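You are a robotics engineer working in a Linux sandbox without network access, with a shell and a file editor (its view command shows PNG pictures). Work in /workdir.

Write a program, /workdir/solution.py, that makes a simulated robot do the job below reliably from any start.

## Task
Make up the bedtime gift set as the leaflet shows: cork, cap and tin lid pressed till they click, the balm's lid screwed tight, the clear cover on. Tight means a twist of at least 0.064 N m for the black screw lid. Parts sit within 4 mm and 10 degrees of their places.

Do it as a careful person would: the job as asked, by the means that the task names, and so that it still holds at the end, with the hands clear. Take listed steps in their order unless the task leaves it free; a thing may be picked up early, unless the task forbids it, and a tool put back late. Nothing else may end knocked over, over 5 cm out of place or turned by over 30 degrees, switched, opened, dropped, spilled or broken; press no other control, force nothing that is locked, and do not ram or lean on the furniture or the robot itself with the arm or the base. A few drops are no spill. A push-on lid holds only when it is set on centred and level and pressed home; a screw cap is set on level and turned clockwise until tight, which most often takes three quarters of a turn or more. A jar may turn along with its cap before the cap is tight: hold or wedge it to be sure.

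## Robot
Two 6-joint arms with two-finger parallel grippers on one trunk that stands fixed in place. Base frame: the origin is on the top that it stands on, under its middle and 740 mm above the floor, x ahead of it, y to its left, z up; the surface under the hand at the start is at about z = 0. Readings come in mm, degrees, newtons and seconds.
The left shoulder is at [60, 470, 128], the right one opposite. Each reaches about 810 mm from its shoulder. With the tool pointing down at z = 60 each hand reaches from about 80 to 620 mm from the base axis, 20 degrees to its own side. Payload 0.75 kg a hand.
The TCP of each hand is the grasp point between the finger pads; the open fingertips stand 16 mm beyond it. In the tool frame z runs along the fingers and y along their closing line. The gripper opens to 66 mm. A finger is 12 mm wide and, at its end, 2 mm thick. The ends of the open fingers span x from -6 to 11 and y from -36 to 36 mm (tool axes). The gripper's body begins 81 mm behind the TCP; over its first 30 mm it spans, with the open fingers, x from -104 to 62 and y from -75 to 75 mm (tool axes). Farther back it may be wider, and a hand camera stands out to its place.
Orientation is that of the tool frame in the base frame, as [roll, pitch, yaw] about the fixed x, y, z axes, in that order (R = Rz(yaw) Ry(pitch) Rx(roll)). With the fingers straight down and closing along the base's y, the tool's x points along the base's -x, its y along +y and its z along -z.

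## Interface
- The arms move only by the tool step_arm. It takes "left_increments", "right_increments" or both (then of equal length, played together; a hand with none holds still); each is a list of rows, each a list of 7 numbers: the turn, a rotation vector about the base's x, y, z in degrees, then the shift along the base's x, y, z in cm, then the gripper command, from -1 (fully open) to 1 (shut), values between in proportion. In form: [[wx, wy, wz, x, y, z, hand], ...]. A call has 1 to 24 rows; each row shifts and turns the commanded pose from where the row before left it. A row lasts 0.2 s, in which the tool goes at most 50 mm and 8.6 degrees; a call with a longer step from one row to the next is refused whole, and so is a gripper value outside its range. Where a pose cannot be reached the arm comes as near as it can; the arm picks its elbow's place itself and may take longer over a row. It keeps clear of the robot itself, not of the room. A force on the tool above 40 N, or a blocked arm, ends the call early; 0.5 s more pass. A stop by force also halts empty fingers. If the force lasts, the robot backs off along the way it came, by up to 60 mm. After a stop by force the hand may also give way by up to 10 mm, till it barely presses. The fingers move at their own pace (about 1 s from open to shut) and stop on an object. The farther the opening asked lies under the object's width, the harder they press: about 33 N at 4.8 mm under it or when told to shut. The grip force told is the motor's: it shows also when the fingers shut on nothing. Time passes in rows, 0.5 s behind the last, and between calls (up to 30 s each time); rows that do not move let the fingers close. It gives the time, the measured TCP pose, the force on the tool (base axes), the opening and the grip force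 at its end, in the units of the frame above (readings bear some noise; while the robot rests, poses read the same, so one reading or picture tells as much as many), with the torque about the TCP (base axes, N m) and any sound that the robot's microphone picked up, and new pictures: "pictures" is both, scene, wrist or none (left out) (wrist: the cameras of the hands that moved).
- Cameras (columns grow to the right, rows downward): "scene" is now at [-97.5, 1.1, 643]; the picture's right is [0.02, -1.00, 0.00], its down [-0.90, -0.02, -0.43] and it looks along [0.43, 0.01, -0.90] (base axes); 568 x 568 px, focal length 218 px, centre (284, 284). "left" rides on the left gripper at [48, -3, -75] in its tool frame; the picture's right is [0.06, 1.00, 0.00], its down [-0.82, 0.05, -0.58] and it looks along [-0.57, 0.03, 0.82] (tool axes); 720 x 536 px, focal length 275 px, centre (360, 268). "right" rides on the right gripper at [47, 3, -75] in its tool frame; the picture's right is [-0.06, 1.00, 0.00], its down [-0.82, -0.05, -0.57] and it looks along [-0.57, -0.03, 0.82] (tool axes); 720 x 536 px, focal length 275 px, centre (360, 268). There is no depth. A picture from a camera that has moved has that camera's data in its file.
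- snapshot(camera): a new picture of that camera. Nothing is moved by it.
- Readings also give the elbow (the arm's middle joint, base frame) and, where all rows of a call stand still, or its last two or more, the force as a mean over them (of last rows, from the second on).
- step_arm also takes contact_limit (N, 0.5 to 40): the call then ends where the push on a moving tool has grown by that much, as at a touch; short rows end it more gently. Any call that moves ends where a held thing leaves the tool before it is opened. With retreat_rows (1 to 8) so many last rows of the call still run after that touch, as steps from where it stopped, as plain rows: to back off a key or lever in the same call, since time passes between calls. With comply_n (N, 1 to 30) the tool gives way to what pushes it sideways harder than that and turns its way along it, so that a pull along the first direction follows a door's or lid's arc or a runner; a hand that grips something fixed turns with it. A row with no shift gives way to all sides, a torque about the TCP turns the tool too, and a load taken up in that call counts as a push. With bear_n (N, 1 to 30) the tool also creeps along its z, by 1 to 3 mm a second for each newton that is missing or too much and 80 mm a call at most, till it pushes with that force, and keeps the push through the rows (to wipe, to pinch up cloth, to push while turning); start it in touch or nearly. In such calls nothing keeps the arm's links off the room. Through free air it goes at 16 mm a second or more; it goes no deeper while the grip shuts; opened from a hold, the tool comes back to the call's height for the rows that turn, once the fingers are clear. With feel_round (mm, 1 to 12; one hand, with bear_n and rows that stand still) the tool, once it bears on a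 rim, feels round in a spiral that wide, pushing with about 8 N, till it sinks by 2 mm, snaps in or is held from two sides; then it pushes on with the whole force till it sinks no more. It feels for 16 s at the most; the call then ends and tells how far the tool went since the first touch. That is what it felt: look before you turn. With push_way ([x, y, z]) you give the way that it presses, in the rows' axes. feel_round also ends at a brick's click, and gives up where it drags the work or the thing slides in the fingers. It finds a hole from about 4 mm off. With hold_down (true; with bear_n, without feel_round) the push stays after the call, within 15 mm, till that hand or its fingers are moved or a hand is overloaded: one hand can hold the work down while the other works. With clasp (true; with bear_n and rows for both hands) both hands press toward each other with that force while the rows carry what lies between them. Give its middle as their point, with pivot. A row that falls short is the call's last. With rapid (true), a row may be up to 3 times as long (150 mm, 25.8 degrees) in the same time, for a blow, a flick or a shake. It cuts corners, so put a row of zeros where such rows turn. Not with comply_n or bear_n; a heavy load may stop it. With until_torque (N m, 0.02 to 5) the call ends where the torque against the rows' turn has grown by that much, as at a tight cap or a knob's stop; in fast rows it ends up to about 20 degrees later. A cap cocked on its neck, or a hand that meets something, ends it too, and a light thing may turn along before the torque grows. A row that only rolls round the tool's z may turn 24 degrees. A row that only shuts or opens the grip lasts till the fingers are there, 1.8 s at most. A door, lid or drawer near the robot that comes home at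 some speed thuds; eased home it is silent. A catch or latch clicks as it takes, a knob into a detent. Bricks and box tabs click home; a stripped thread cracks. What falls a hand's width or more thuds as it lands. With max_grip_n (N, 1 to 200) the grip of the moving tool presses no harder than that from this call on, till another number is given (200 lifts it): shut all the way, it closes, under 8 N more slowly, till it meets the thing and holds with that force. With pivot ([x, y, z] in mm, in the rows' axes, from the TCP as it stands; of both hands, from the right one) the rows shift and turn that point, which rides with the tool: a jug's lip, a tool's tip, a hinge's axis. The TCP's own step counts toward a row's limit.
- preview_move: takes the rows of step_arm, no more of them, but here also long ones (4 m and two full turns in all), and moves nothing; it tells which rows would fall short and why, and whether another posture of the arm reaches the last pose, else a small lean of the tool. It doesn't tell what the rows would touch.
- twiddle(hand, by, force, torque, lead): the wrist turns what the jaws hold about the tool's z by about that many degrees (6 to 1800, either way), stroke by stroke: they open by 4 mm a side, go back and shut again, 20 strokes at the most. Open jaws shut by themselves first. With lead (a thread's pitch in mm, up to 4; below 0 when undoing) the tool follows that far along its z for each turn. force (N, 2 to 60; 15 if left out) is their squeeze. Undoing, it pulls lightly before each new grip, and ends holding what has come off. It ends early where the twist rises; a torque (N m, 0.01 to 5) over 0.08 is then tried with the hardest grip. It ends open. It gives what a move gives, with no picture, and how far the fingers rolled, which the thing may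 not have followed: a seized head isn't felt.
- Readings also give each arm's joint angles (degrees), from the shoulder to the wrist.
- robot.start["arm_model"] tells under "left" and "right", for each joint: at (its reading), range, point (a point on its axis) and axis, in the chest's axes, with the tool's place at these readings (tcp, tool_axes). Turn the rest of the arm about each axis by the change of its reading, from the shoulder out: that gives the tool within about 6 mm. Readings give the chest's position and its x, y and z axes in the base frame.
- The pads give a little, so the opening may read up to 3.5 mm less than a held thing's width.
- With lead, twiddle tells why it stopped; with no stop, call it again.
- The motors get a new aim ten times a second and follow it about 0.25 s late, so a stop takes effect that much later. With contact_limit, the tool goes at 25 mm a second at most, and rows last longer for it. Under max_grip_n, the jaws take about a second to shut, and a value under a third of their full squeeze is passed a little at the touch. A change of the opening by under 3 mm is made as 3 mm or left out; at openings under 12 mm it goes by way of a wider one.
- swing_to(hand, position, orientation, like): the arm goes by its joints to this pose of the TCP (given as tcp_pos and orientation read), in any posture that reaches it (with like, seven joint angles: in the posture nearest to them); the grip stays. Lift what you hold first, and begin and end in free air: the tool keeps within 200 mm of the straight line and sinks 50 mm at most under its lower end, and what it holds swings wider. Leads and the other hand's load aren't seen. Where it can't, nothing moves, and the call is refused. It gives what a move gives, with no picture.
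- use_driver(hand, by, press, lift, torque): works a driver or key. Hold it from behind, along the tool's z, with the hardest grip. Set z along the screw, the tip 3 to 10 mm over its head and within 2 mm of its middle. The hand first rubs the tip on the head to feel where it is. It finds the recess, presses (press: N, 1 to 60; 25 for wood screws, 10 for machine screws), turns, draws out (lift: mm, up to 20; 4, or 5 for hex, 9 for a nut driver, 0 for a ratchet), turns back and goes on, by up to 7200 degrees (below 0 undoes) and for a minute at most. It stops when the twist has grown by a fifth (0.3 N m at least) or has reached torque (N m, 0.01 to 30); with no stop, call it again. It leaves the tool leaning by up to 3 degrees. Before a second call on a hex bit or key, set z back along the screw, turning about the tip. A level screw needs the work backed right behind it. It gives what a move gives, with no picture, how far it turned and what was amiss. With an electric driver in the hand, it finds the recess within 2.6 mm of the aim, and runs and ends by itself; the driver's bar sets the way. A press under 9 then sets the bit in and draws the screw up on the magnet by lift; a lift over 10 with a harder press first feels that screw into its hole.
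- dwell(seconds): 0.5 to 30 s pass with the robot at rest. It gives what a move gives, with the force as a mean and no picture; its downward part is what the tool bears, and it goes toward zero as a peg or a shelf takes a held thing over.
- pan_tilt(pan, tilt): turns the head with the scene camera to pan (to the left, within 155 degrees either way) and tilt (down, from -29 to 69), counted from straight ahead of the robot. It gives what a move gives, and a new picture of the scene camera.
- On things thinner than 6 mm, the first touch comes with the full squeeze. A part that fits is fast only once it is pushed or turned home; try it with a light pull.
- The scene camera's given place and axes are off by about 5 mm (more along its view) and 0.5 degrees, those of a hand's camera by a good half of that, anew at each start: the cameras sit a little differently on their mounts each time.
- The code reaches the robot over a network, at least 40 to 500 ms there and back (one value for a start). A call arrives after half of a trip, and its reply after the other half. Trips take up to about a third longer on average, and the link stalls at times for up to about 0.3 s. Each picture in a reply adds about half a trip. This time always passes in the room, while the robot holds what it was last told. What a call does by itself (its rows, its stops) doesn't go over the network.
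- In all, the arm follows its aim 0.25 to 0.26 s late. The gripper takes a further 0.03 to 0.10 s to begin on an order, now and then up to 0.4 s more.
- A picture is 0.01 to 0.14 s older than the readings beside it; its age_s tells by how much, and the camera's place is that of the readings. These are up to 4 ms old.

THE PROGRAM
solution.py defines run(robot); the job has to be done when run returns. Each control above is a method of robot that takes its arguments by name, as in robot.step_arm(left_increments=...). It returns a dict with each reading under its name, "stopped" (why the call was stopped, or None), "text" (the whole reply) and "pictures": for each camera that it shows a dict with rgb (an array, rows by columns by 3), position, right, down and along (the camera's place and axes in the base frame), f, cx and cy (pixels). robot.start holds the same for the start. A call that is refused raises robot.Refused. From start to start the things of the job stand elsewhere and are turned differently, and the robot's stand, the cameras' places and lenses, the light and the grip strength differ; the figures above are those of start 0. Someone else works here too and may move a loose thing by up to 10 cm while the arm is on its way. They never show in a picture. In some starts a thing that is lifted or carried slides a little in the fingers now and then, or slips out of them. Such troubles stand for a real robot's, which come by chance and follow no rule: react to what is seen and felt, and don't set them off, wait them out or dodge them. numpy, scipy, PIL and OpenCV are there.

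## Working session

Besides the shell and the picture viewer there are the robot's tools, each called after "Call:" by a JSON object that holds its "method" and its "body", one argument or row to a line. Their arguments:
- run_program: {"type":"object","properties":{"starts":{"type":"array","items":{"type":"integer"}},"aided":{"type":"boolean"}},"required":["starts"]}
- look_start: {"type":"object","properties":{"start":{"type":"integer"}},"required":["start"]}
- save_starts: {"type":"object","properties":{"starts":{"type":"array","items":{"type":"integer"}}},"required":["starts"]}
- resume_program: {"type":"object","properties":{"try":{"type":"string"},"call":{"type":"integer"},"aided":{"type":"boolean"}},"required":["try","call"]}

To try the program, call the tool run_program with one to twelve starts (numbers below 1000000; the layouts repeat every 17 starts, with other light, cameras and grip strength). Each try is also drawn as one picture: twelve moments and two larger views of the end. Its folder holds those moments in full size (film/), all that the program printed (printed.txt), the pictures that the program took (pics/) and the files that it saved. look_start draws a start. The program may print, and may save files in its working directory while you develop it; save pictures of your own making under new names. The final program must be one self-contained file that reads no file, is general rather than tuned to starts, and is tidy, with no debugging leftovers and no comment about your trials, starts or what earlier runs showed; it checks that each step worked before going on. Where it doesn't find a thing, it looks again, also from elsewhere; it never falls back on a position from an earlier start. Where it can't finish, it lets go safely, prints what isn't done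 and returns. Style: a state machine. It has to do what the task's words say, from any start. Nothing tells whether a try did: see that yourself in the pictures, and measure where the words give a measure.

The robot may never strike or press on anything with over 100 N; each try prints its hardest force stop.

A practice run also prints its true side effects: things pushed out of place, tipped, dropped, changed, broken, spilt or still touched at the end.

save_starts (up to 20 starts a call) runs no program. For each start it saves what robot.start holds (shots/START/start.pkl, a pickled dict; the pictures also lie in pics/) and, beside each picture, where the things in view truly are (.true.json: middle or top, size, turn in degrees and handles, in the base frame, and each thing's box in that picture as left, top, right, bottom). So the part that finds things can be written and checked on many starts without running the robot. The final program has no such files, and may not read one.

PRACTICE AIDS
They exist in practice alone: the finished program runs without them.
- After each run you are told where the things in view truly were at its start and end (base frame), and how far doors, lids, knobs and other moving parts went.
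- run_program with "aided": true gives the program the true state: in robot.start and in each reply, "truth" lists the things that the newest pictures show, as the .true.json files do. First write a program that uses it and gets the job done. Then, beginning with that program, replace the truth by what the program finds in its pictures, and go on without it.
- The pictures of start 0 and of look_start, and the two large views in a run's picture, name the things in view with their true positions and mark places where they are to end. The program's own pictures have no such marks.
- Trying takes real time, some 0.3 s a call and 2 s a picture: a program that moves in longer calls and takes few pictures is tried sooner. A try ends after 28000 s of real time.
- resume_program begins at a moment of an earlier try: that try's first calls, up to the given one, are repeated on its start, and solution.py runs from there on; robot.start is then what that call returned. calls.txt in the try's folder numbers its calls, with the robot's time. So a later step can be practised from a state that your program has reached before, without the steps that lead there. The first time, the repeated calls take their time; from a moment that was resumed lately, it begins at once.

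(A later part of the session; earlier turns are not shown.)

View /workdir/tmp/a93.png

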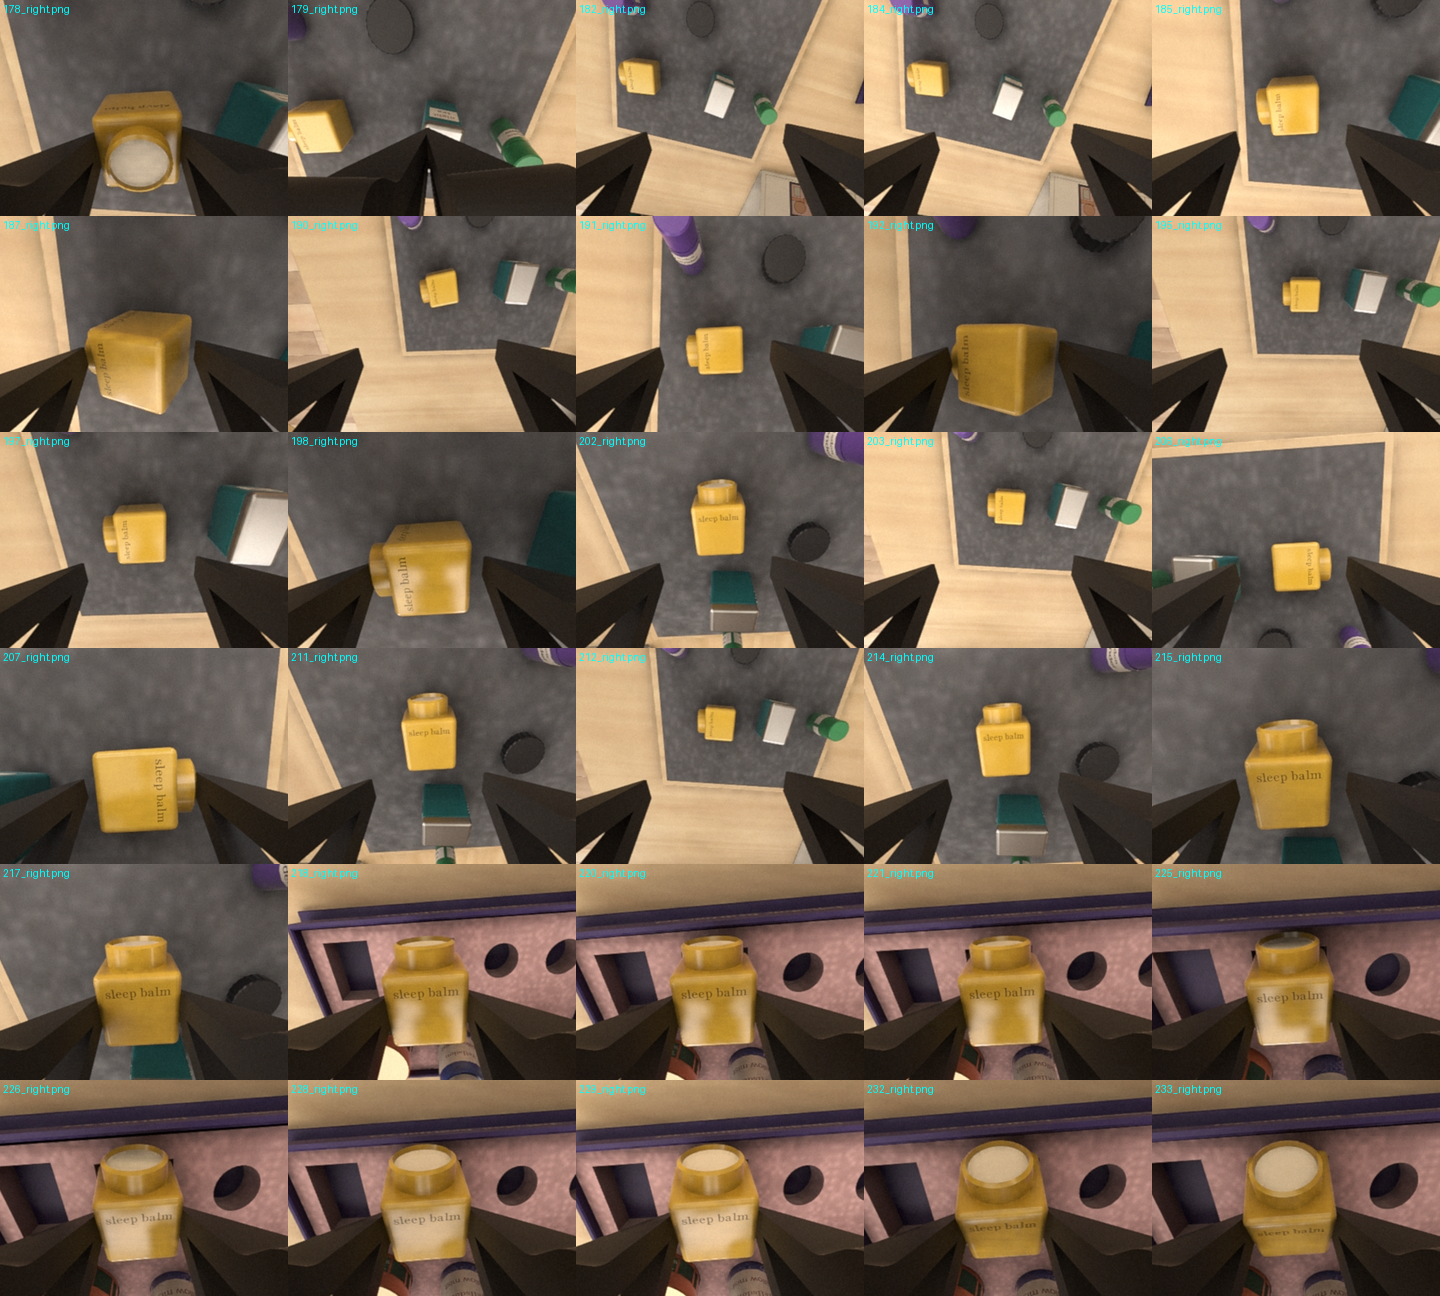

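View /workdir/tmp/b93.png

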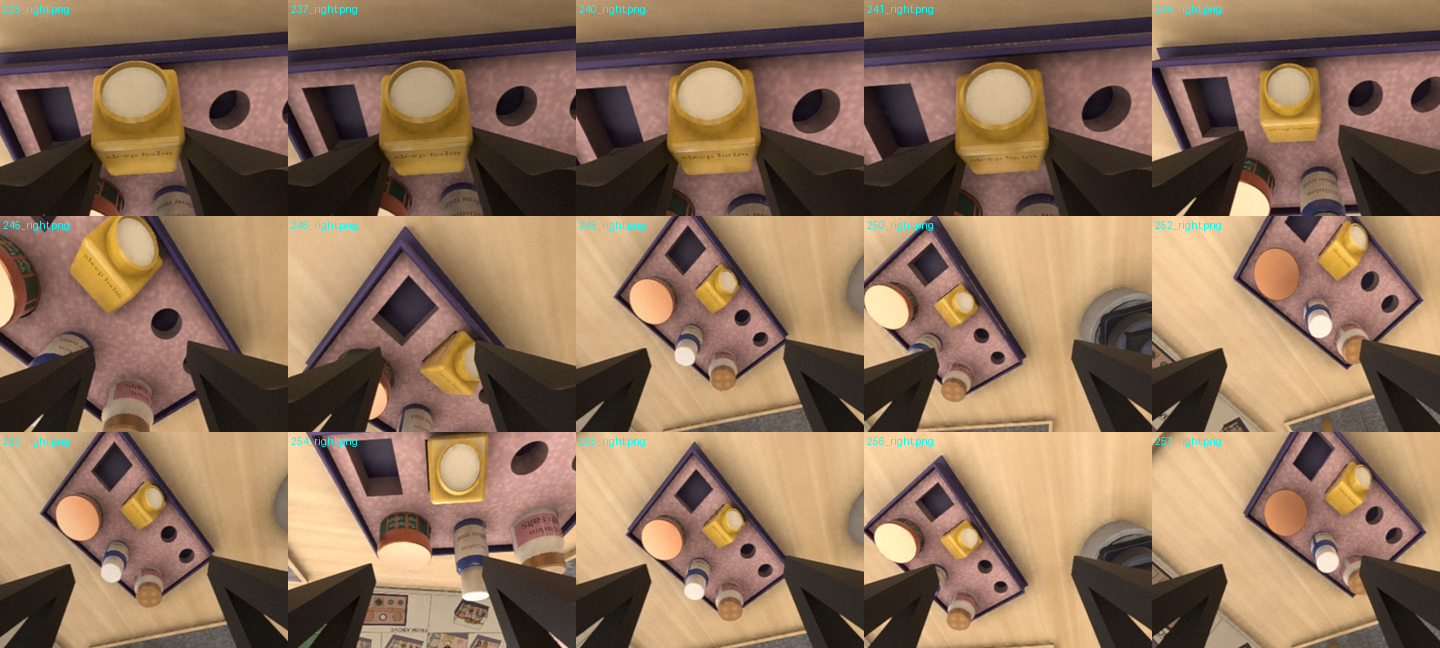

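View /workdir/tmp/a70.png

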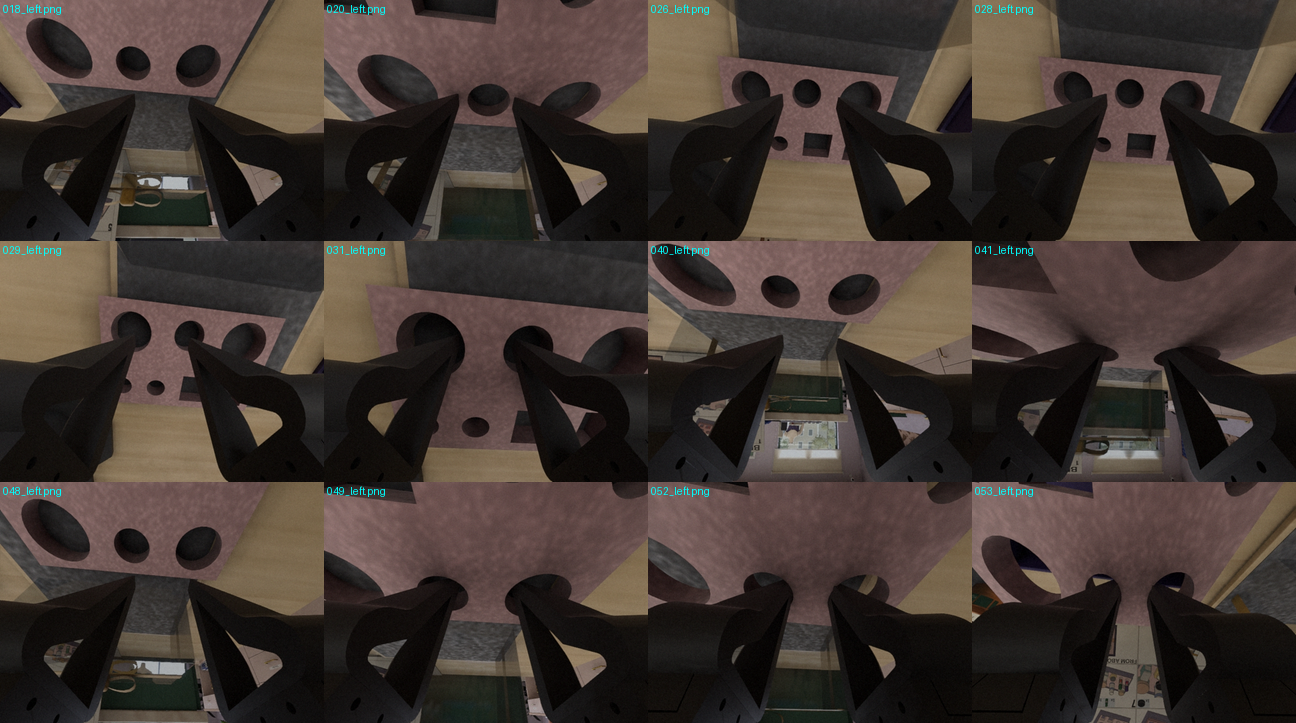

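View /workdir/tmp/a103.png

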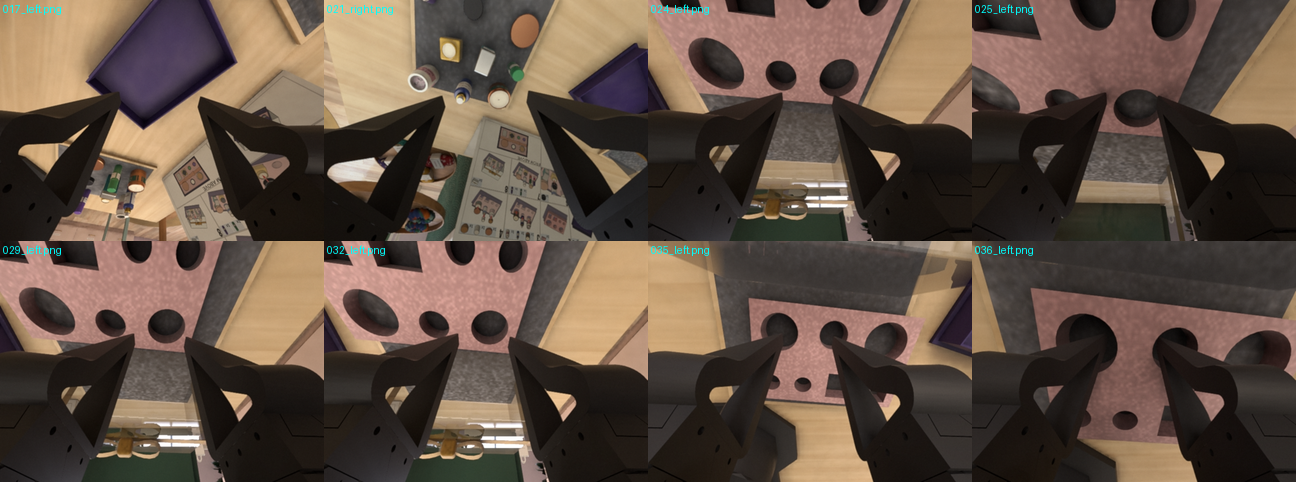

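```bash
cd /workdir; wc -l src/*.py; cat src/g_world.py
```

```text
   99 src/a_geom.py
  137 src/b_shapes.py
  167 src/c_belief.py
  135 src/d_parts.py
  211 src/e_view.py
  238 src/f_arm.py
  253 src/g_world.py
  212 src/h_plan.py
  541 src/i_job.py
 1993 total


# ---------------------------------------------------------------- keeping track of the things

FOUND, SURE = 0.5, 0.85  # levels of trust
FLATS = {"packaging board": BOARD_TOP, "goods board": BOARD_TOP, "box": FLOOR, "foam": FOAM_TOP}
BOARDS = ("packaging board", "goods board")


def on_plane(mm, degrees):
    return doubt((mm, mm, 0), (0, 0, degrees))


def askew(shape):
    """The added doubt of a fallen thing's pose: it may lie across an edge."""
    return doubt((0, 0, 4), (0, 7, 0)) * (shape.lying is not None)


def covers(part, points, margin=0):
    """Which points lie over or under the part, grown by the margin."""
    local = apply(inv(part.pose()), points)[..., :2]
    if not part.shape.period:
        return np.linalg.norm(local, axis=-1) < part.shape.radius + margin
    return (np.abs(local) < part.shape.corners[:, :2].max(0) + margin).all(-1)


def rides_on(body, other):
    return body.parent is not None and (body.parent is other or rides_on(body.parent, other))


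def weight(match):
    """How far a match counts as a find: less if much of the thing is hidden."""
    return match.merit * min(1, 0.55 + 0.6 * match.seen)


class World:
    def __init__(self, robot):
        self.robot = robot
        self.belief = Belief()
        self.arms = {side: Arm(robot, side, self.belief) for side in ("left", "right")}
        self.head = Body()
        self.parts = {name: Part(name, SHAPES[name]) for name in TINTS}

    def present(self):
        return [part for part in self.parts.values() if part.trust]

    def scene(self, reply):
        picture = reply["pictures"]["scene"]
        self.belief.put(self.head, None, camera_pose(picture), doubt((5, 5, 8), 0.5))
        return View(picture, self.head)

    def blockers(self, view, *left_out):
        eye = view.camera.pose()
        things = [part for part in self.present() if part.name not in BOARDS]
        things += [arm.fingers for arm in self.arms.values()]
        return ([(thing.looks, inv(thing.pose()) @ eye) for thing in things if thing not in left_out]
                + [(arm.base if arm.camera is view.camera else arm.links, eye) for arm in self.arms.values()])

    def laden(self, part):
        """The part and all that rides on it, and their shape as a whole."""
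        group = [part] + [other for other in self.present() if rides_on(other, part)]
        if len(group) == 1:
            return group, part.looks
        shapes = [member.looks.mapped(inv(part.pose()) @ member.pose()) for member in group]
        return group, Shape([solid for shape in shapes for solid in shape.solids],
                            [shape.marks for shape in shapes], 360)

    def match(self, view, part, extra=0):
        pose, covariance = self.belief.guess(part, view.camera)
        group, shape = self.laden(part) if part.name == "box" else ([part], part.looks)
        return view.match(shape, pose, covariance + extra, self.blockers(view, *group))

    def accept(self, view, part, match, slack=0.1):
        unsure = doubt(4, 1.2) if part.name in BOARDS else doubt(slack, slack)  # their twin edges deceive
        temper = np.linalg.inv(np.eye(6) + match.information @ unsure)
        self.belief.observe(part, view.camera, match.pose, temper @ match.information, temper @ match.pull)

    def fit(self, view, part, *doubts, least=0.45, slack=0.1):
        """Updates the part's pose from the view, allowing for the doubts if that fits better.

        Tells whether the part was there, or None if too little of it is in sight.
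        """
        best, extra = self.match(view, part), 0
        for wider in doubts:
            if best.merit < 0.8 and best.seen > 0.2:
                match = self.match(view, part, wider)
                if match.merit * min(1, match.seen / best.seen + 0.1) > best.merit + 0.15:
                    best, extra = match, wider
        good = best.support > least and best.seen > 0.12
        trace_fit(self, view, part, best, extra, good, least)  #D
        if good:
            self.belief.loosen(part, extra)
            self.accept(view, part, best, slack)
            return True
        return False if best.seen > 0.45 else None

    def fit_squash(self, view, part, axes, scale):
        """Finds how much a held part is narrowed and sheared along the y of these axes."""
        def merit(guess):
            part.looks = part.shape.squashed(axes, *guess)
            return self.match(view, part).merit

        best = max((np.array([scale, shear]) for shear in np.linspace(-0.2, 0.2, 9)), key=merit)
        for step in (0.02, 0.01, 0.005):
            best = max(best + step * np.array([(0, 0), (1, 0), (-1, 0), (0, 1), (0, -1)]), key=merit)
        note("squash", best, "guess", scale)  #D
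        part.looks = part.shape.squashed(axes, *best)

    def scan(self, view, seek=True):
        """Checks the loose things near the camera, the clearest first, and seeks the doubtful ones."""
        eye = view.camera.pose()[:3, 3]
        near = [part for part in self.present() if not part.parent and part.name != "leaflet"
                and norm(part.pose()[:3, 3] - eye) < 520]
        for part in near:
            self.belief.loosen(part, on_plane(0.2, 0.1 * bool(part.shape.period)))
        for part in [part for part in near if not self.fit(view, part, least=0.72, slack=0.2)]:
            there = self.fit(view, part, on_plane(5, 4), least=0.4 if part.name == "box" else 0.45, slack=0.3)
            if there is False:
                part.trust = 0.0
            if not there:
                near.remove(part)
        for part in near:
            part.trust += 0.3
        self.search(view, [part for part in self.parts.values()
                           if seek and part.trust < SURE and not part.parent and part.name != "leaflet"])
        return near

    def search(self, view, parts):
        """Seeks the parts all over the view; a better find replaces a doubtful one."""
        for group in ([p for p in parts if p.shape.radius > 50], [p for p in parts if p.shape.radius <= 50]):
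            finds = {part: self.best_place(view, part) for part in group}
            while finds:
                part = max(finds, key=lambda p: weight(finds[p][0]))
                match, place, stance = finds.pop(part)
                if weight(match) > max(FOUND, part.trust):
                    part.shape = part.looks = stance
                    self.stand(part, place)
                    self.accept(view, part, match, 0.3)
                    part.trust = weight(match)
                    for other, (_, spot, _) in finds.items():
                        if spot is not None and norm(spot[:2, 3] - place[:2, 3]) < 40 + part.shape.radius:
                            finds[other] = self.best_place(view, other)

    def best_place(self, view, part):
        """The best match of the part in the view, with its place and its stance."""
        return max(((*self.locate(view, part, stance), stance) for stance in part.stances),
                   key=lambda find: weight(find[0]))

    def locate(self, view, part, stance):
        group, whole = self.laden(part)
        shape, blockers = stance if len(group) == 1 else whole, self.blockers(view, *group)
        half = 45 if part.name == "leaflet" else shape.period / 2
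        yaws = np.arange(-half, half, max(3, 300 / shape.radius)) if half else [0]
        tints = TINTS[part.name] if len(group) == 1 else (("purple", "pink"), 0.15)
        spread_of = np.sqrt(self.belief.guess(view.camera, None)[1].diagonal())
        tilt = 0.3 + np.degrees(spread_of[3:].max())
        loose = doubt((30, 30, 0.5 + spread_of[:3].max()), (tilt, tilt, 20)) + askew(shape)
        base, best, place = inv(view.camera.pose()), Match(None), None
        for pose in view.sweep(shape, tints, self.spots(view, group), yaws, blockers):
            match = view.match(shape, base @ pose, view.narrowed(shape, base @ pose, loose, 2.5), blockers)
            if match.seen > 0.35 and weight(match) > weight(best):
                best, place = match, pose
        trace_search(self, view, part, best)  #D
        return best, place

    def spots(self, view, group):
        """The free places in view where the group's first part could stand."""
        size = group[0].shape.radius
        others = [other for other in self.present() if other not in group]
        flats = [other for other in others if other.name in FLATS and group[0].name not in BOARDS
                 and other.shape.radius > size]
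        levels = [0] + [flat.pose()[2, 3] + FLATS[flat.name] for flat in flats]
        found = []
        for level in {round(level) for level in levels}:
            spots = view.floor(level, 3 if size < 50 else 4)
            under = np.array([np.ones(len(spots))] + [covers(flat, spots) for flat in flats])
            found.append(spots[np.round((under.T * levels).max(1)) == level])
        spots = np.vstack(found)
        spots = spots[(np.abs(spots[:, :2] - (350, 0)) < (350 if size > 200 else 280, 600)).all(1)]
        if self.parts["box"] in flats:  # its walls look like the sides of a purple thing
            spots = spots[covers(self.parts["box"], spots, -28) | ~covers(self.parts["box"], spots, 9)]
        if self.parts["foam"] in flats:  # an empty hole looks like a dark lid
            for hole in apply(self.parts["foam"].pose(), np.array([(*hole, 0) for hole in HOLES.values()])):
                spots = spots[np.linalg.norm((spots - hole)[:, :2], axis=1) > 14]
        for other in others:
            if other not in flats and (group[0].name in BOARDS) <= (other.name in BOARDS):
                spots = spots[~covers(other, spots)]
        return spots

    def stand(self, part, pose):
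        """Sets the part down; one without a front is taken to face the way the goods board does."""
        board = self.parts["goods board"]
        if board.trust and not part.shape.period:
            pose = pose @ turn("z", yaw_of(board.pose()))
        level = doubt((30, 30, 0.4), (0.1, 0.1, 20 * bool(part.shape.period)))
        self.belief.put(part, None, pose, level + askew(part.shape))

    def free_spots(self, terrain, radius):
        """Level places of that radius on the table or on a board, with room round them."""
        boards = [self.parts[name] for name in BOARDS if self.parts[name].trust]
        for x, y in np.mgrid[155:471:30, -450:451:30].reshape(2, -1).T:
            ring = circle(radius, 0, x, y, n=12)
            level = BOARD_TOP * any(covers(board, ring).all() for board in boards)
            if terrain.headroom(np.vstack([ring, (x, y, 0)]), 12) + level >= 0:
                yield np.array([x, y, level])

    def terrain(self, *left_out):
        solids = [apply(part.pose(), solid.corners) for part in self.parts.values()
                  if part.value is not None and part not in left_out for solid in part.shape.bulk]
        return Terrain(solids + [solid.corners for arm in self.arms.values() for solid in arm.base.solids])


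class Terrain:
    """The height of whatever stands on the table, on a grid."""

    CELL, CORNER = 2.0, np.array([-200.0, -800.0])

    def __init__(self, solids):
        self.maps = {0: np.zeros((800, 550), np.float32)}
        for corners in sorted(solids, key=lambda c: c[:, 2].max()):
            outline = cv2.convexHull(np.int32((corners[:, :2] - self.CORNER) / self.CELL * 16))
            cv2.fillConvexPoly(self.maps[0], outline, float(corners[:, 2].max()), shift=4)

    def headroom(self, points, margin):
        """How far the points stay above everything within that margin of them."""
        if margin not in self.maps:
            cells = 2 * round(margin / self.CELL) + 1
            disc = cv2.getStructuringElement(cv2.MORPH_ELLIPSE, (cells, cells))
            self.maps[margin] = cv2.dilate(self.maps[0], disc)
        x, y = np.clip(np.round((points[:, :2] - self.CORNER) / self.CELL), 0, (549, 799)).astype(int).T
        return (points[:, 2] - self.maps[margin][y, x]).min()

    def room(self, points):
        """The widest of a few margins that the points keep; 0 if they keep none."""
        return max([0] + [m for m in (2, 4, 8, 12) if self.headroom(points, m) > min(m, 2)])


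def between(a, b, count):
    return np.linspace(np.array(a, float), np.array(b, float), count)


@lru_cache(maxsize=None)
def hand_points(opening):
    """Points on the underside of a hand, in the tool frame."""
    rails = [between(a, b, 12) for a, b in (
        ((7, 0, 17), (19, 6, -45)), ((7, 2.3, 17), (19, 29, -45)),
        ((-2, 0, 17), (-25, 6, -45)), ((-2, 2.3, 17), (-25, 29, -45)))]
    finger = np.vstack(rails + [[(x, y, -55) for x in (-25, 0, 22) for y in (15, 30, 40)]])
    finger = finger + (0, opening / 2, 0)
    body = [(x, y, -81) for x in np.linspace(-104, 62, 12) for y in np.linspace(-75, 75, 11)]
    camera = [(x, y, -70) for x in (37, 57) for y in (-12, 12)]
    wrist = [circle(r, z, n=12) for r, z in ((65, -125), (55, -170), (55, -215))]
    return np.vstack([finger, finger * (1, -1, 1), body, camera, *wrist])
```

```bash
cd /workdir; cat src/e_view.py; cat src/d_parts.py
```

```text
# ---------------------------------------------------------------- matching shapes to pictures

def camera_pose(picture):
    axes = np.array([picture["right"], picture["down"], picture["along"]]).T
    return frame(rot(rotvec(axes)), picture["position"])


def sample(image, at):
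    """The image's values at these pixel positions; zero outside it."""
    at = np.asarray(at, np.float32)
    flat = at.reshape(-1, 2)
    rows = np.pad(flat, ((0, -len(flat) % 256 or 256), (0, 0))).reshape(-1, 256, 2)
    values = cv2.remap(image, rows, None, cv2.INTER_LINEAR)
    return values.reshape(-1, *image.shape[2:])[:len(flat)].reshape(at.shape[:-1] + image.shape[2:])


class Match:
    """A pose of a shape in a camera's axes, and how the picture bears it out."""

    def __init__(self, pose, seen=0.0, support=0.0, information=None, pull=None, surprise=0.0):
        self.pose = pose
        self.seen = seen  # the share of its lines that is in sight
        self.support = support  # the share of those that lies on edges of the picture
        self.information, self.pull = information, pull
        self.surprise = surprise  #D
        self.merit = support - 0.004 * surprise


class View:
    """One picture, with the body of the camera that took it."""

    def __init__(self, picture, camera):
        self.camera = camera
        self.rgb = picture["rgb"]
        self.f = picture["f"]
        self.centre = np.array([picture["cx"], picture["cy"]]) - 0.5
        self.size = np.array(self.rgb.shape[1::-1])
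        self.image = cv2.GaussianBlur(self.rgb.astype(np.float32), (0, 0), 0.6)
        tone = np.log(cv2.GaussianBlur(self.image, (0, 0), 0.6) + 25)
        gx, gy = cv2.Sobel(tone, -1, 1, 0) / 8, cv2.Sobel(tone, -1, 0, 1) / 8
        xx, yy, xy = ((a * b) @ np.ones(3, np.float32) for a, b in ((gx, gx), (gy, gy), (gx, gy)))
        self.grain = {0: np.dstack([xx - yy, 2 * xy]) / (xx + yy + np.float32(0.035 ** 2))[..., None]}

    def project(self, points):
        return self.f * points[..., :2] / np.maximum(points[..., 2:], 1) + self.centre

    def agreement(self, pixels, normals, blur):
        """Near 1 where an edge runs across the normal, near -1 where one runs along it."""
        if blur not in self.grain:
            self.grain[blur] = cv2.GaussianBlur(self.grain[0], (0, 0), blur) * max(1, 0.6 * blur)
        nx, ny = normals[..., 0], normals[..., 1]
        grain = sample(self.grain[blur], pixels)
        return grain[..., 0] * (nx * nx - ny * ny) + grain[..., 1] * 2 * nx * ny

    def shown(self, pose, points, blockers):
        """Which points of a thing at this pose are in the picture and not hidden."""
        points = apply(pose, points)
        pixels = self.project(points)
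        free = (points[:, 2] > 15) & ((pixels > 4) & (pixels < self.size - 5)).all(1)
        for shape, place in blockers:
            free[free] = ~shape.hides(place[:3, 3], apply(place, points[free]), 0.6)
        return free

    def lines(self, shape, pose, blockers, most=320):
        """Points on the shape's lines that are in sight, the lines' ways, and the share in sight."""
        eye = inv(pose)[:3, 3]
        step = np.clip(shape.radius * self.f / norm(eye) / 28, 2.5, 6) / self.f
        points, ways = shape.edges(eye, step)
        keep = np.flatnonzero(self.shown(pose, points, blockers))
        seen = len(keep) / len(points) if len(keep) >= 14 else 0.0
        keep = keep[np.linspace(0, len(keep) - 1, min(most, len(keep))).astype(int)]
        return points[keep], ways[keep], seen

    def trace(self, pose, points, ways):
        """The points' pixels, the lines' normals there, and the pixels' moves per move of the pose."""
        seen = apply(pose, points)
        lens = np.zeros((len(seen), 2, 3))
        lens[:, 0, 0] = lens[:, 1, 1] = 1
        lens[:, :, 2] = -seen[:, :2] / seen[:, 2:]
        by_shift = (lens * (self.f / seen[:, 2])[:, None, None]) @ pose[:3, :3]
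        along = np.einsum("nij,nj->ni", by_shift, ways)
        along /= np.linalg.norm(along, axis=1)[:, None] + 1e-9
        moves = np.concatenate([by_shift, np.cross(points[:, None], by_shift)], axis=2)
        return self.project(seen), along[:, ::-1] * (1, -1), moves

    def snap(self, pixels, normals, reach):
        """How far along the normals the nearest clear edges lie, and how clear they are."""
        steps = np.arange(-reach - 1, reach + 1.01, 0.5)
        across = pixels[:, None] + normals[:, None] * steps[:, None]
        beside = normals[:, None, ::-1] * (1.3, -1.3)
        colours = sum(sample(self.image, across + k * beside) for k in (-1, 0, 1)) / 3
        slope = np.linalg.norm(colours[:, 2:] - colours[:, :-2], axis=2)
        left, middle, right = slope[:, :-2], slope[:, 1:-1], slope[:, 2:]
        steps = steps[2:-2]
        merit = np.sqrt(middle) * (middle >= left) * (middle > right) * np.exp(-(steps / reach) ** 2)
        best = np.arange(len(pixels)), merit.argmax(1)
        a, b, c = left[best], middle[best], right[best]
        offsets = steps[best[1]] + 0.5 * np.clip(0.5 * (a - c) / (a - 2 * b + c - 1e-6), -0.5, 0.5)
        return offsets, (merit[best] > 0) * b ** 2 / (b ** 2 + 6.0 ** 2)

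    def candidates(self, shape, pose, covariance, blockers):
        """The few poses within the doubt whose lines lie best on edges of the picture."""
        points, ways, seen = self.lines(shape, pose, blockers, most=110)
        if not seen:
            return []
        pixels, normals, moves = self.trace(pose, points, ways)
        root = np.linalg.cholesky(covariance)
        across = np.einsum("ni,nij->nj", normals, moves) @ root
        _, reach, axes = np.linalg.svd(across / np.sqrt(len(points)), full_matrices=False)
        if reach[0] < 0.7:
            return [pose]
        basis = root @ axes.T * (reach > 0.15)
        if not shape.period:
            basis[5] = 0
        flow = (moves @ basis).reshape(-1, 6).astype(np.float32)
        dice = np.random.default_rng(0)
        best, width = np.zeros((1, 6)), np.full(6, 1.5)
        for blur in [b for b in (4, 2) if reach[0] > 1.5 * b] + [1]:
            tries = best[dice.integers(len(best), size=1500)] + dice.normal(size=(1500, 6)) * width
            tries = np.vstack([best, tries])
            shifted = pixels + (tries.astype(np.float32) @ flow.T).reshape(len(tries), -1, 2)
            score = self.agreement(shifted, normals, blur).mean(1) - 0.004 * (tries ** 2).sum(1)
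            best = tries[distinct(tries * reach, score, 1.5 * blur, 12 if blur > 1 else 3)]
            width = np.minimum(0.6 * blur / (reach + 1e-9), 0.7)
        return [moved(pose, basis @ b) for b in best]

    def polish(self, shape, pose, expected, covariance, blockers):
        """Settles the pose on the picture's edges, held by what was expected."""
        stiffness = np.linalg.inv(covariance)
        for reach, renew in ((3.5, True), (2.5, False), (2, True), (1.5, False)):
            if renew:
                points, ways, seen = self.lines(shape, pose, blockers)
                if not seen:
                    return Match(pose)
            pixels, normals, moves = self.trace(pose, points, ways)
            offsets, clarity = self.snap(pixels, normals, reach)
            A = np.einsum("ni,nij->nj", normals, moves)
            astray, step = motion(pose, expected), np.zeros(6)
            for _ in range(4):
                misses = offsets - A @ step
                weights = clarity / (1 + (misses / (0.25 * reach)) ** 2) / 0.3 ** 2 * min(1, 40 / len(A))
                information = A.T @ (A * weights[:, None])
                step = np.linalg.solve(information + stiffness,
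                                       A.T @ (weights * offsets) - stiffness @ astray)
            pose = moved(pose, step)
        misses = offsets - A @ step
        agreement = np.clip(self.agreement(pixels + moves @ step, normals, 0), 0, 1)
        support = np.mean(np.sqrt(agreement) * np.exp(-(misses / 0.9) ** 2) * (clarity > 0))
        return Match(pose, seen, support, information, A.T @ (weights * misses),
                     (astray + step) @ stiffness @ (astray + step))

    def match(self, shape, expected, covariance, blockers):
        matches = [self.polish(shape, pose, expected, covariance, blockers)
                   for pose in self.candidates(shape, expected, covariance, blockers)]
        return max(matches, key=lambda m: m.merit, default=Match(expected))

    def narrowed(self, shape, pose, covariance, within):
        """The covariance, given that the shape lies within so many pixels of the right place."""
        moves = self.trace(pose, shape.corners, shape.corners)[2].reshape(-1, 6)
        return np.linalg.inv(np.linalg.inv(covariance) + moves.T @ moves / len(moves) / within ** 2)

    def tinted(self, colours):
        """1 where the picture has one of these colours."""
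        hue, saturation, brightness = cv2.split(cv2.cvtColor(self.image / 255, cv2.COLOR_RGB2HSV))
        masks = [((hue - h[0]) % 360 <= h[1] - h[0]) & (s[0] <= saturation) & (saturation <= s[1])
                 & (v[0] <= brightness) & (brightness <= v[1] + 0.01)
                 for h, s, v in (COLOURS[colour] for colour in colours)]
        return np.float32(np.any(masks, axis=0))

    def floor(self, height, step):
        """The points at that height, in the base frame, that every step-th pixel looks at."""
        eye = self.camera.pose()
        pixels = np.mgrid[:self.size[0]:step, :self.size[1]:step].reshape(2, -1).T
        rays = np.c_[(pixels - self.centre) / self.f, np.ones(len(pixels))] @ eye[:3, :3].T
        rays = rays[rays[:, 2] < -0.3]
        return eye[:3, 3] + rays * (height - eye[2, 3]) / rays[:, 2:]

    def sweep(self, shape, tints, spots, yaws, blockers):
        """The poses, of these spots and yaws, at which the shape's colours and lines show best."""
        base, core = inv(self.camera.pose()), shape.core()
        colours, least = tints
        shares = sample(self.tinted(colours), self.project(apply(base, spots[:, None] + core))).mean(1)
        fitting = shares >= least
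        fitting[fitting] = self.shown(base, spots[fitting] + core[-7:].mean(0), blockers)
        spots, shares = spots[fitting], shares[fitting]
        reach, found = max(35, 0.6 * shape.radius), []
        for middle in spots[distinct(spots, shares, reach, 60 if shape.radius < 50 else 6)]:
            near = spots[np.linalg.norm(spots - middle, axis=1) < reach]
            steps = np.float32((near - middle) @ base[:3, :3].T)[:, None]
            for yaw in yaws:
                pose = base @ upright(*middle, yaw)
                points, ways, seen = self.lines(shape, pose, blockers, most=70)
                if seen > 0.2:
                    normals = self.trace(pose, points, ways)[1]
                    pixels = self.project(np.float32(apply(pose, points)) + steps)
                    scores = self.agreement(pixels, normals, 2).mean(1) * min(1, 0.4 + seen)
                    found.append((*near[scores.argmax()], yaw, scores.max()))
        found = np.reshape(found, (-1, 5))
        places = found[:, :4] * (1, 1, 1, np.radians(shape.radius))
        return [upright(*found[i, :4]) for i in distinct(places, found[:, 4], 0.25 * shape.radius, 4)]


def distinct(points, scores, apart, count):
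    """The indices of the best points that lie at least so far from one another."""
    scores, chosen = np.array(scores, float), []
    while len(chosen) < count and len(scores) and scores.max() > -np.inf:
        chosen.append(scores.argmax())
        scores[np.linalg.norm(points - points[chosen[-1]], axis=1) < apart] = -np.inf
    return chosen


# ---------------------------------------------------------------- the parts of the set

def slab(colour, a, b, low, high, x=0.0, y=0.0):
    return Solid(np.vstack([oblong(a, b, z, x, y) for z in (low, high)]), colour)


def posts(a, b, low, high):
    return np.stack([oblong(a, b, low), oblong(a, b, high)], axis=1)


def roll_on(colour):
    return Shape([lathe(colour, (10, 0), (11, 1), (11, 46), (10.4, 69.4), (9.8, 70))],
                 [loop(circle(10.2, 70))])


def board(a, b):
    return Shape([slab(None, a, b, 0, BOARD_TOP)], [loop(oblong(a - 16, b - 16, BOARD_TOP))],
                 period=180, bulk=[slab(None, a, b, 0, BOARD_TOP - 5)])


def clear_cover():
    """The glass shows by its edges alone; the ribbon and the bow are solid."""
    t = np.arange(16) * np.pi / 8
    out = (1 + np.cos(t)) / 2
    solids = [block("gold", 20, 18, 100.5, 121.3, 4.2), slab("gold", 16.2, 211, 101.4, 101.9)]
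    for s in (1, -1):
        solids.append(slab("gold", 16.2, 0.5, 0, 101.9, y=s * 105.4))
        solids.append(Solid(np.vstack([
            np.c_[k * (6.8 + 5.6 * out), s * (6 + 38.2 * out), 112.3 + 7.5 * np.sin(t)]
            for k in (1, -1)]), "gold"))
    return Shape(solids, [loop(oblong(140, 209.6, 101.5)), posts(140, 209.6, 0, 101.5)],
                 period=180, bulk=solids + [slab(None, 144, 214, 0, 101.5)])


FLOOR, BOX_TOP, FOAM_TOP, BOARD_TOP = 6.0, 34.0, 20.0, 12.0

# Where the leaflet has each thing, on the foam: x to the back, y to the left.
HOLES = {"salts jar": (31, 66), "mist bottle": (34, 2), "candle tin": (30, -63),
         "purple roll-on": (-37, 76), "green roll-on": (-37, 33),
         "balm jar": (-35, -19), "tea caddy": (-35, -73)}

SHAPES = {
    "box": Shape(
        [slab(None, 148, 218, 0, FLOOR)]
        + [slab(None, 3.1, 206.4, 0, BOX_TOP, x=s * 66.65) for s in (1, -1)]
        + [slab(None, 136.4, 3.1, 0, BOX_TOP, y=s * 101.65) for s in (1, -1)],
        [loop(oblong(148, 218, z)) for z in (0, FLOOR)]
        + [loop(oblong(a, a + 70, z)) for a in (136.4, 130.2) for z in (FLOOR, BOX_TOP)]
        + [posts(136.4, 206.4, FLOOR, BOX_TOP)], period=180),
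    "foam": Shape(
        [slab(None, 128, 198, 0, FOAM_TOP)],
        [loop(oblong(128, 198, z)) for z in (0, FOAM_TOP)]
        + [loop(circle(r, FOAM_TOP, *HOLES[name])) for name, r in (
            ("salts jar", 21.6), ("mist bottle", 16.6), ("candle tin", 25.6),
            ("purple roll-on", 11.7), ("green roll-on", 11.7))]
        + [loop(oblong(37.5, 37.5, FOAM_TOP, *HOLES["balm jar"])),
           loop(oblong(41.5, 29.5, FOAM_TOP, *HOLES["tea caddy"]))], period=360),
    "cover": clear_cover(),
    "goods board": board(280, 250),
    "packaging board": board(335, 250),
    "leaflet": Shape(
        [Solid(np.vstack([oblong(1, 420, z, x) for x, z in ((-76, 0), (-73, 0), (77, 264))]), "paper")],
        period=360, bulk=[slab(None, 17, 420, 0, 29.5 * k + 25, x=17 * k - 68) for k in range(9)]),
    "salts jar": Shape([lathe("pale", (18.6, 0), (21, 2.4), (21, 51.3), (18.1, 57)),
                        lathe("pale", (18.1, 57), (18.1, 64))], [loop(circle(14.25, 64))]),
    "mist bottle": Shape([lathe("blue", (13.5, 0), (16, 2.5), (16, 66), (11.5, 72.4)),
                          lathe("gold", (9.1, 72.4), (9.1, 82.3)),
                          lathe(None, (6, 82.3), (6, 90))], [loop(circle(6.1, 90))]),
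    "candle tin": Shape([lathe("copper", (23.3, 0), (25, 1.7), (25, 41.3)),
                         lathe("copper", (23.1, 41.3), (23.1, 48))], [loop(circle(22.2, 48))]),
    "purple roll-on": roll_on("purple"),
    "green roll-on": roll_on("green"),
    "balm jar": Shape([block("yellow", 36, 36, 0, 37.2, 3.4),
                       lathe("yellow", (13.7, 37.2), (13.7, 44.5))],
                      [loop(circle(11.4, 44.5))], period=90),
    "tea caddy": Shape([block("teal", 40, 28, 0, 56, 1.5), block("metal", 39.8, 28.8, 52, 59.8, 2)],
                       [loop(oblong(37.4, 25, 60, r=1)), loop(oblong(40, 28, 50, r=1.5))]
                       + [loop(oblong(20.5, 23.3, x)[:, ::-1] + (0, 0, 32.65)) for x in (20, -20)], period=180),
    "cork": Shape([lathe("cork", (13.5, 0), (13.7, 7.3)), lathe("cork", (18.1, 7.3), (18.2, 19))],
                  [loop(circle(18.2, 19))]),
    "spray cap": Shape([lathe("white", (12.5, 0), (12.5, 24), (11.5, 25))]),
    "tin lid": Shape([lathe("copper", (25.8, 0), (25.8, 6.5), (25.2, 12.7))], [loop(circle(25.15, 12.7))]),
    "screw lid": Shape([lathe("black", (16.9, 0), (16.9, 12), (16.5, 13))], [loop(circle(16.5, 13))]),
}

# The ranges of hue (degrees), saturation and brightness.
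COLOURS = {
    "purple": ((235, 320), (0.2, 1), (0, 1)), "blue": ((200, 250), (0.15, 1), (0, 1)),
    "teal": ((150, 205), (0.2, 1), (0, 1)), "green": ((80, 155), (0.2, 1), (0, 1)),
    "yellow": ((33, 60), (0.42, 1), (0, 1)), "brown": ((22, 40), (0.4, 1), (0, 0.9)),
    "copper": ((8, 28), (0.42, 1), (0, 1)), "pink": ((-20, 22), (0.12, 0.55), (0.3, 1)),
    "white": ((0, 360), (0, 0.28), (0.45, 1)), "grey": ((0, 360), (0, 0.3), (0, 0.48)),
}

# The colours that a thing shows, and their least share of it; large and tall things come first.
TINTS = {
    "box": (("purple",), 0.3), "packaging board": (("grey",), 0.2), "goods board": (("grey",), 0.3),
    "leaflet": (("white", "pink"), 0.3), "foam": (("pink",), 0.3), "cover": (("yellow", "brown"), 0.6),
    "mist bottle": (("blue",), 0.15), "green roll-on": (("green",), 0.3),
    "purple roll-on": (("purple",), 0.3), "salts jar": (("white", "pink"), 0.5),
    "tea caddy": (("teal", "white"), 0.5), "candle tin": (("copper", "white", "green"), 0.5),
    "balm jar": (("yellow",), 0.15), "spray cap": (("white",), 0.35), "cork": (("brown",), 0.55),
    "tin lid": (("copper",), 0.6), "screw lid": (("grey",), 0.6),
}


@lru_cache(maxsize=None)
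def fingers(opening):
    """The fingers, in the tool frame, with the edges of them that the hand's camera sees."""
    blade = [(7, 0, 17.06), (-2, 0, 17.06), (7, 2.3, 17.06), (-2, 2.3, 17.06),
             (8.3, 0.4, 13), (8.3, 3.95, 13), (-3.8, 0.4, 13), (-3.8, 3.95, 13),
             (16, 4.1, -25), (16, 20.3, -25), (-17.5, 20.3, -25),
             (-24.7, 6.1, -45), (-24.7, 29, -45), (19, 6.1, -45), (19, 29, -45)]
    root = [(x, y, z) for x in (-31, 22) for y in (5, 60) for z in (-40, -81)]
    lines = [[(5.6, -0.07, 17.06), (-0.6, -0.07, 17.06)],
             [(8.3, 3.95, 13), (16, 20.31, -25)], [(-3.79, 0.39, 13), (-24.67, 6.11, -45)]]
    sides = [lambda p, s=s: (np.array(p) + (0, opening / 2, 0)) * (1, s, 1) for s in (1, -1)]
    return Shape([Solid(side(p)) for side in sides for p in (blade, root)],
                 [side(lines) for side in sides], period=360)


class Part(Body):
    def __init__(self, name, shape):
        super().__init__()
        self.name, self.shape = name, shape
        self.looks = shape  # differs from the shape while the fingers squash it
        self.stances = [shape]  # the shapes in which it is sought
        self.trust = 0.0  # how well pictures have borne out its place; 0 if it is missing

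    def may_have_fallen(self):
        shape = SHAPES[self.name]
        if shape.radius < 30 and shape.height > 20:
            self.stances = [shape, *shape.fallen()]
```

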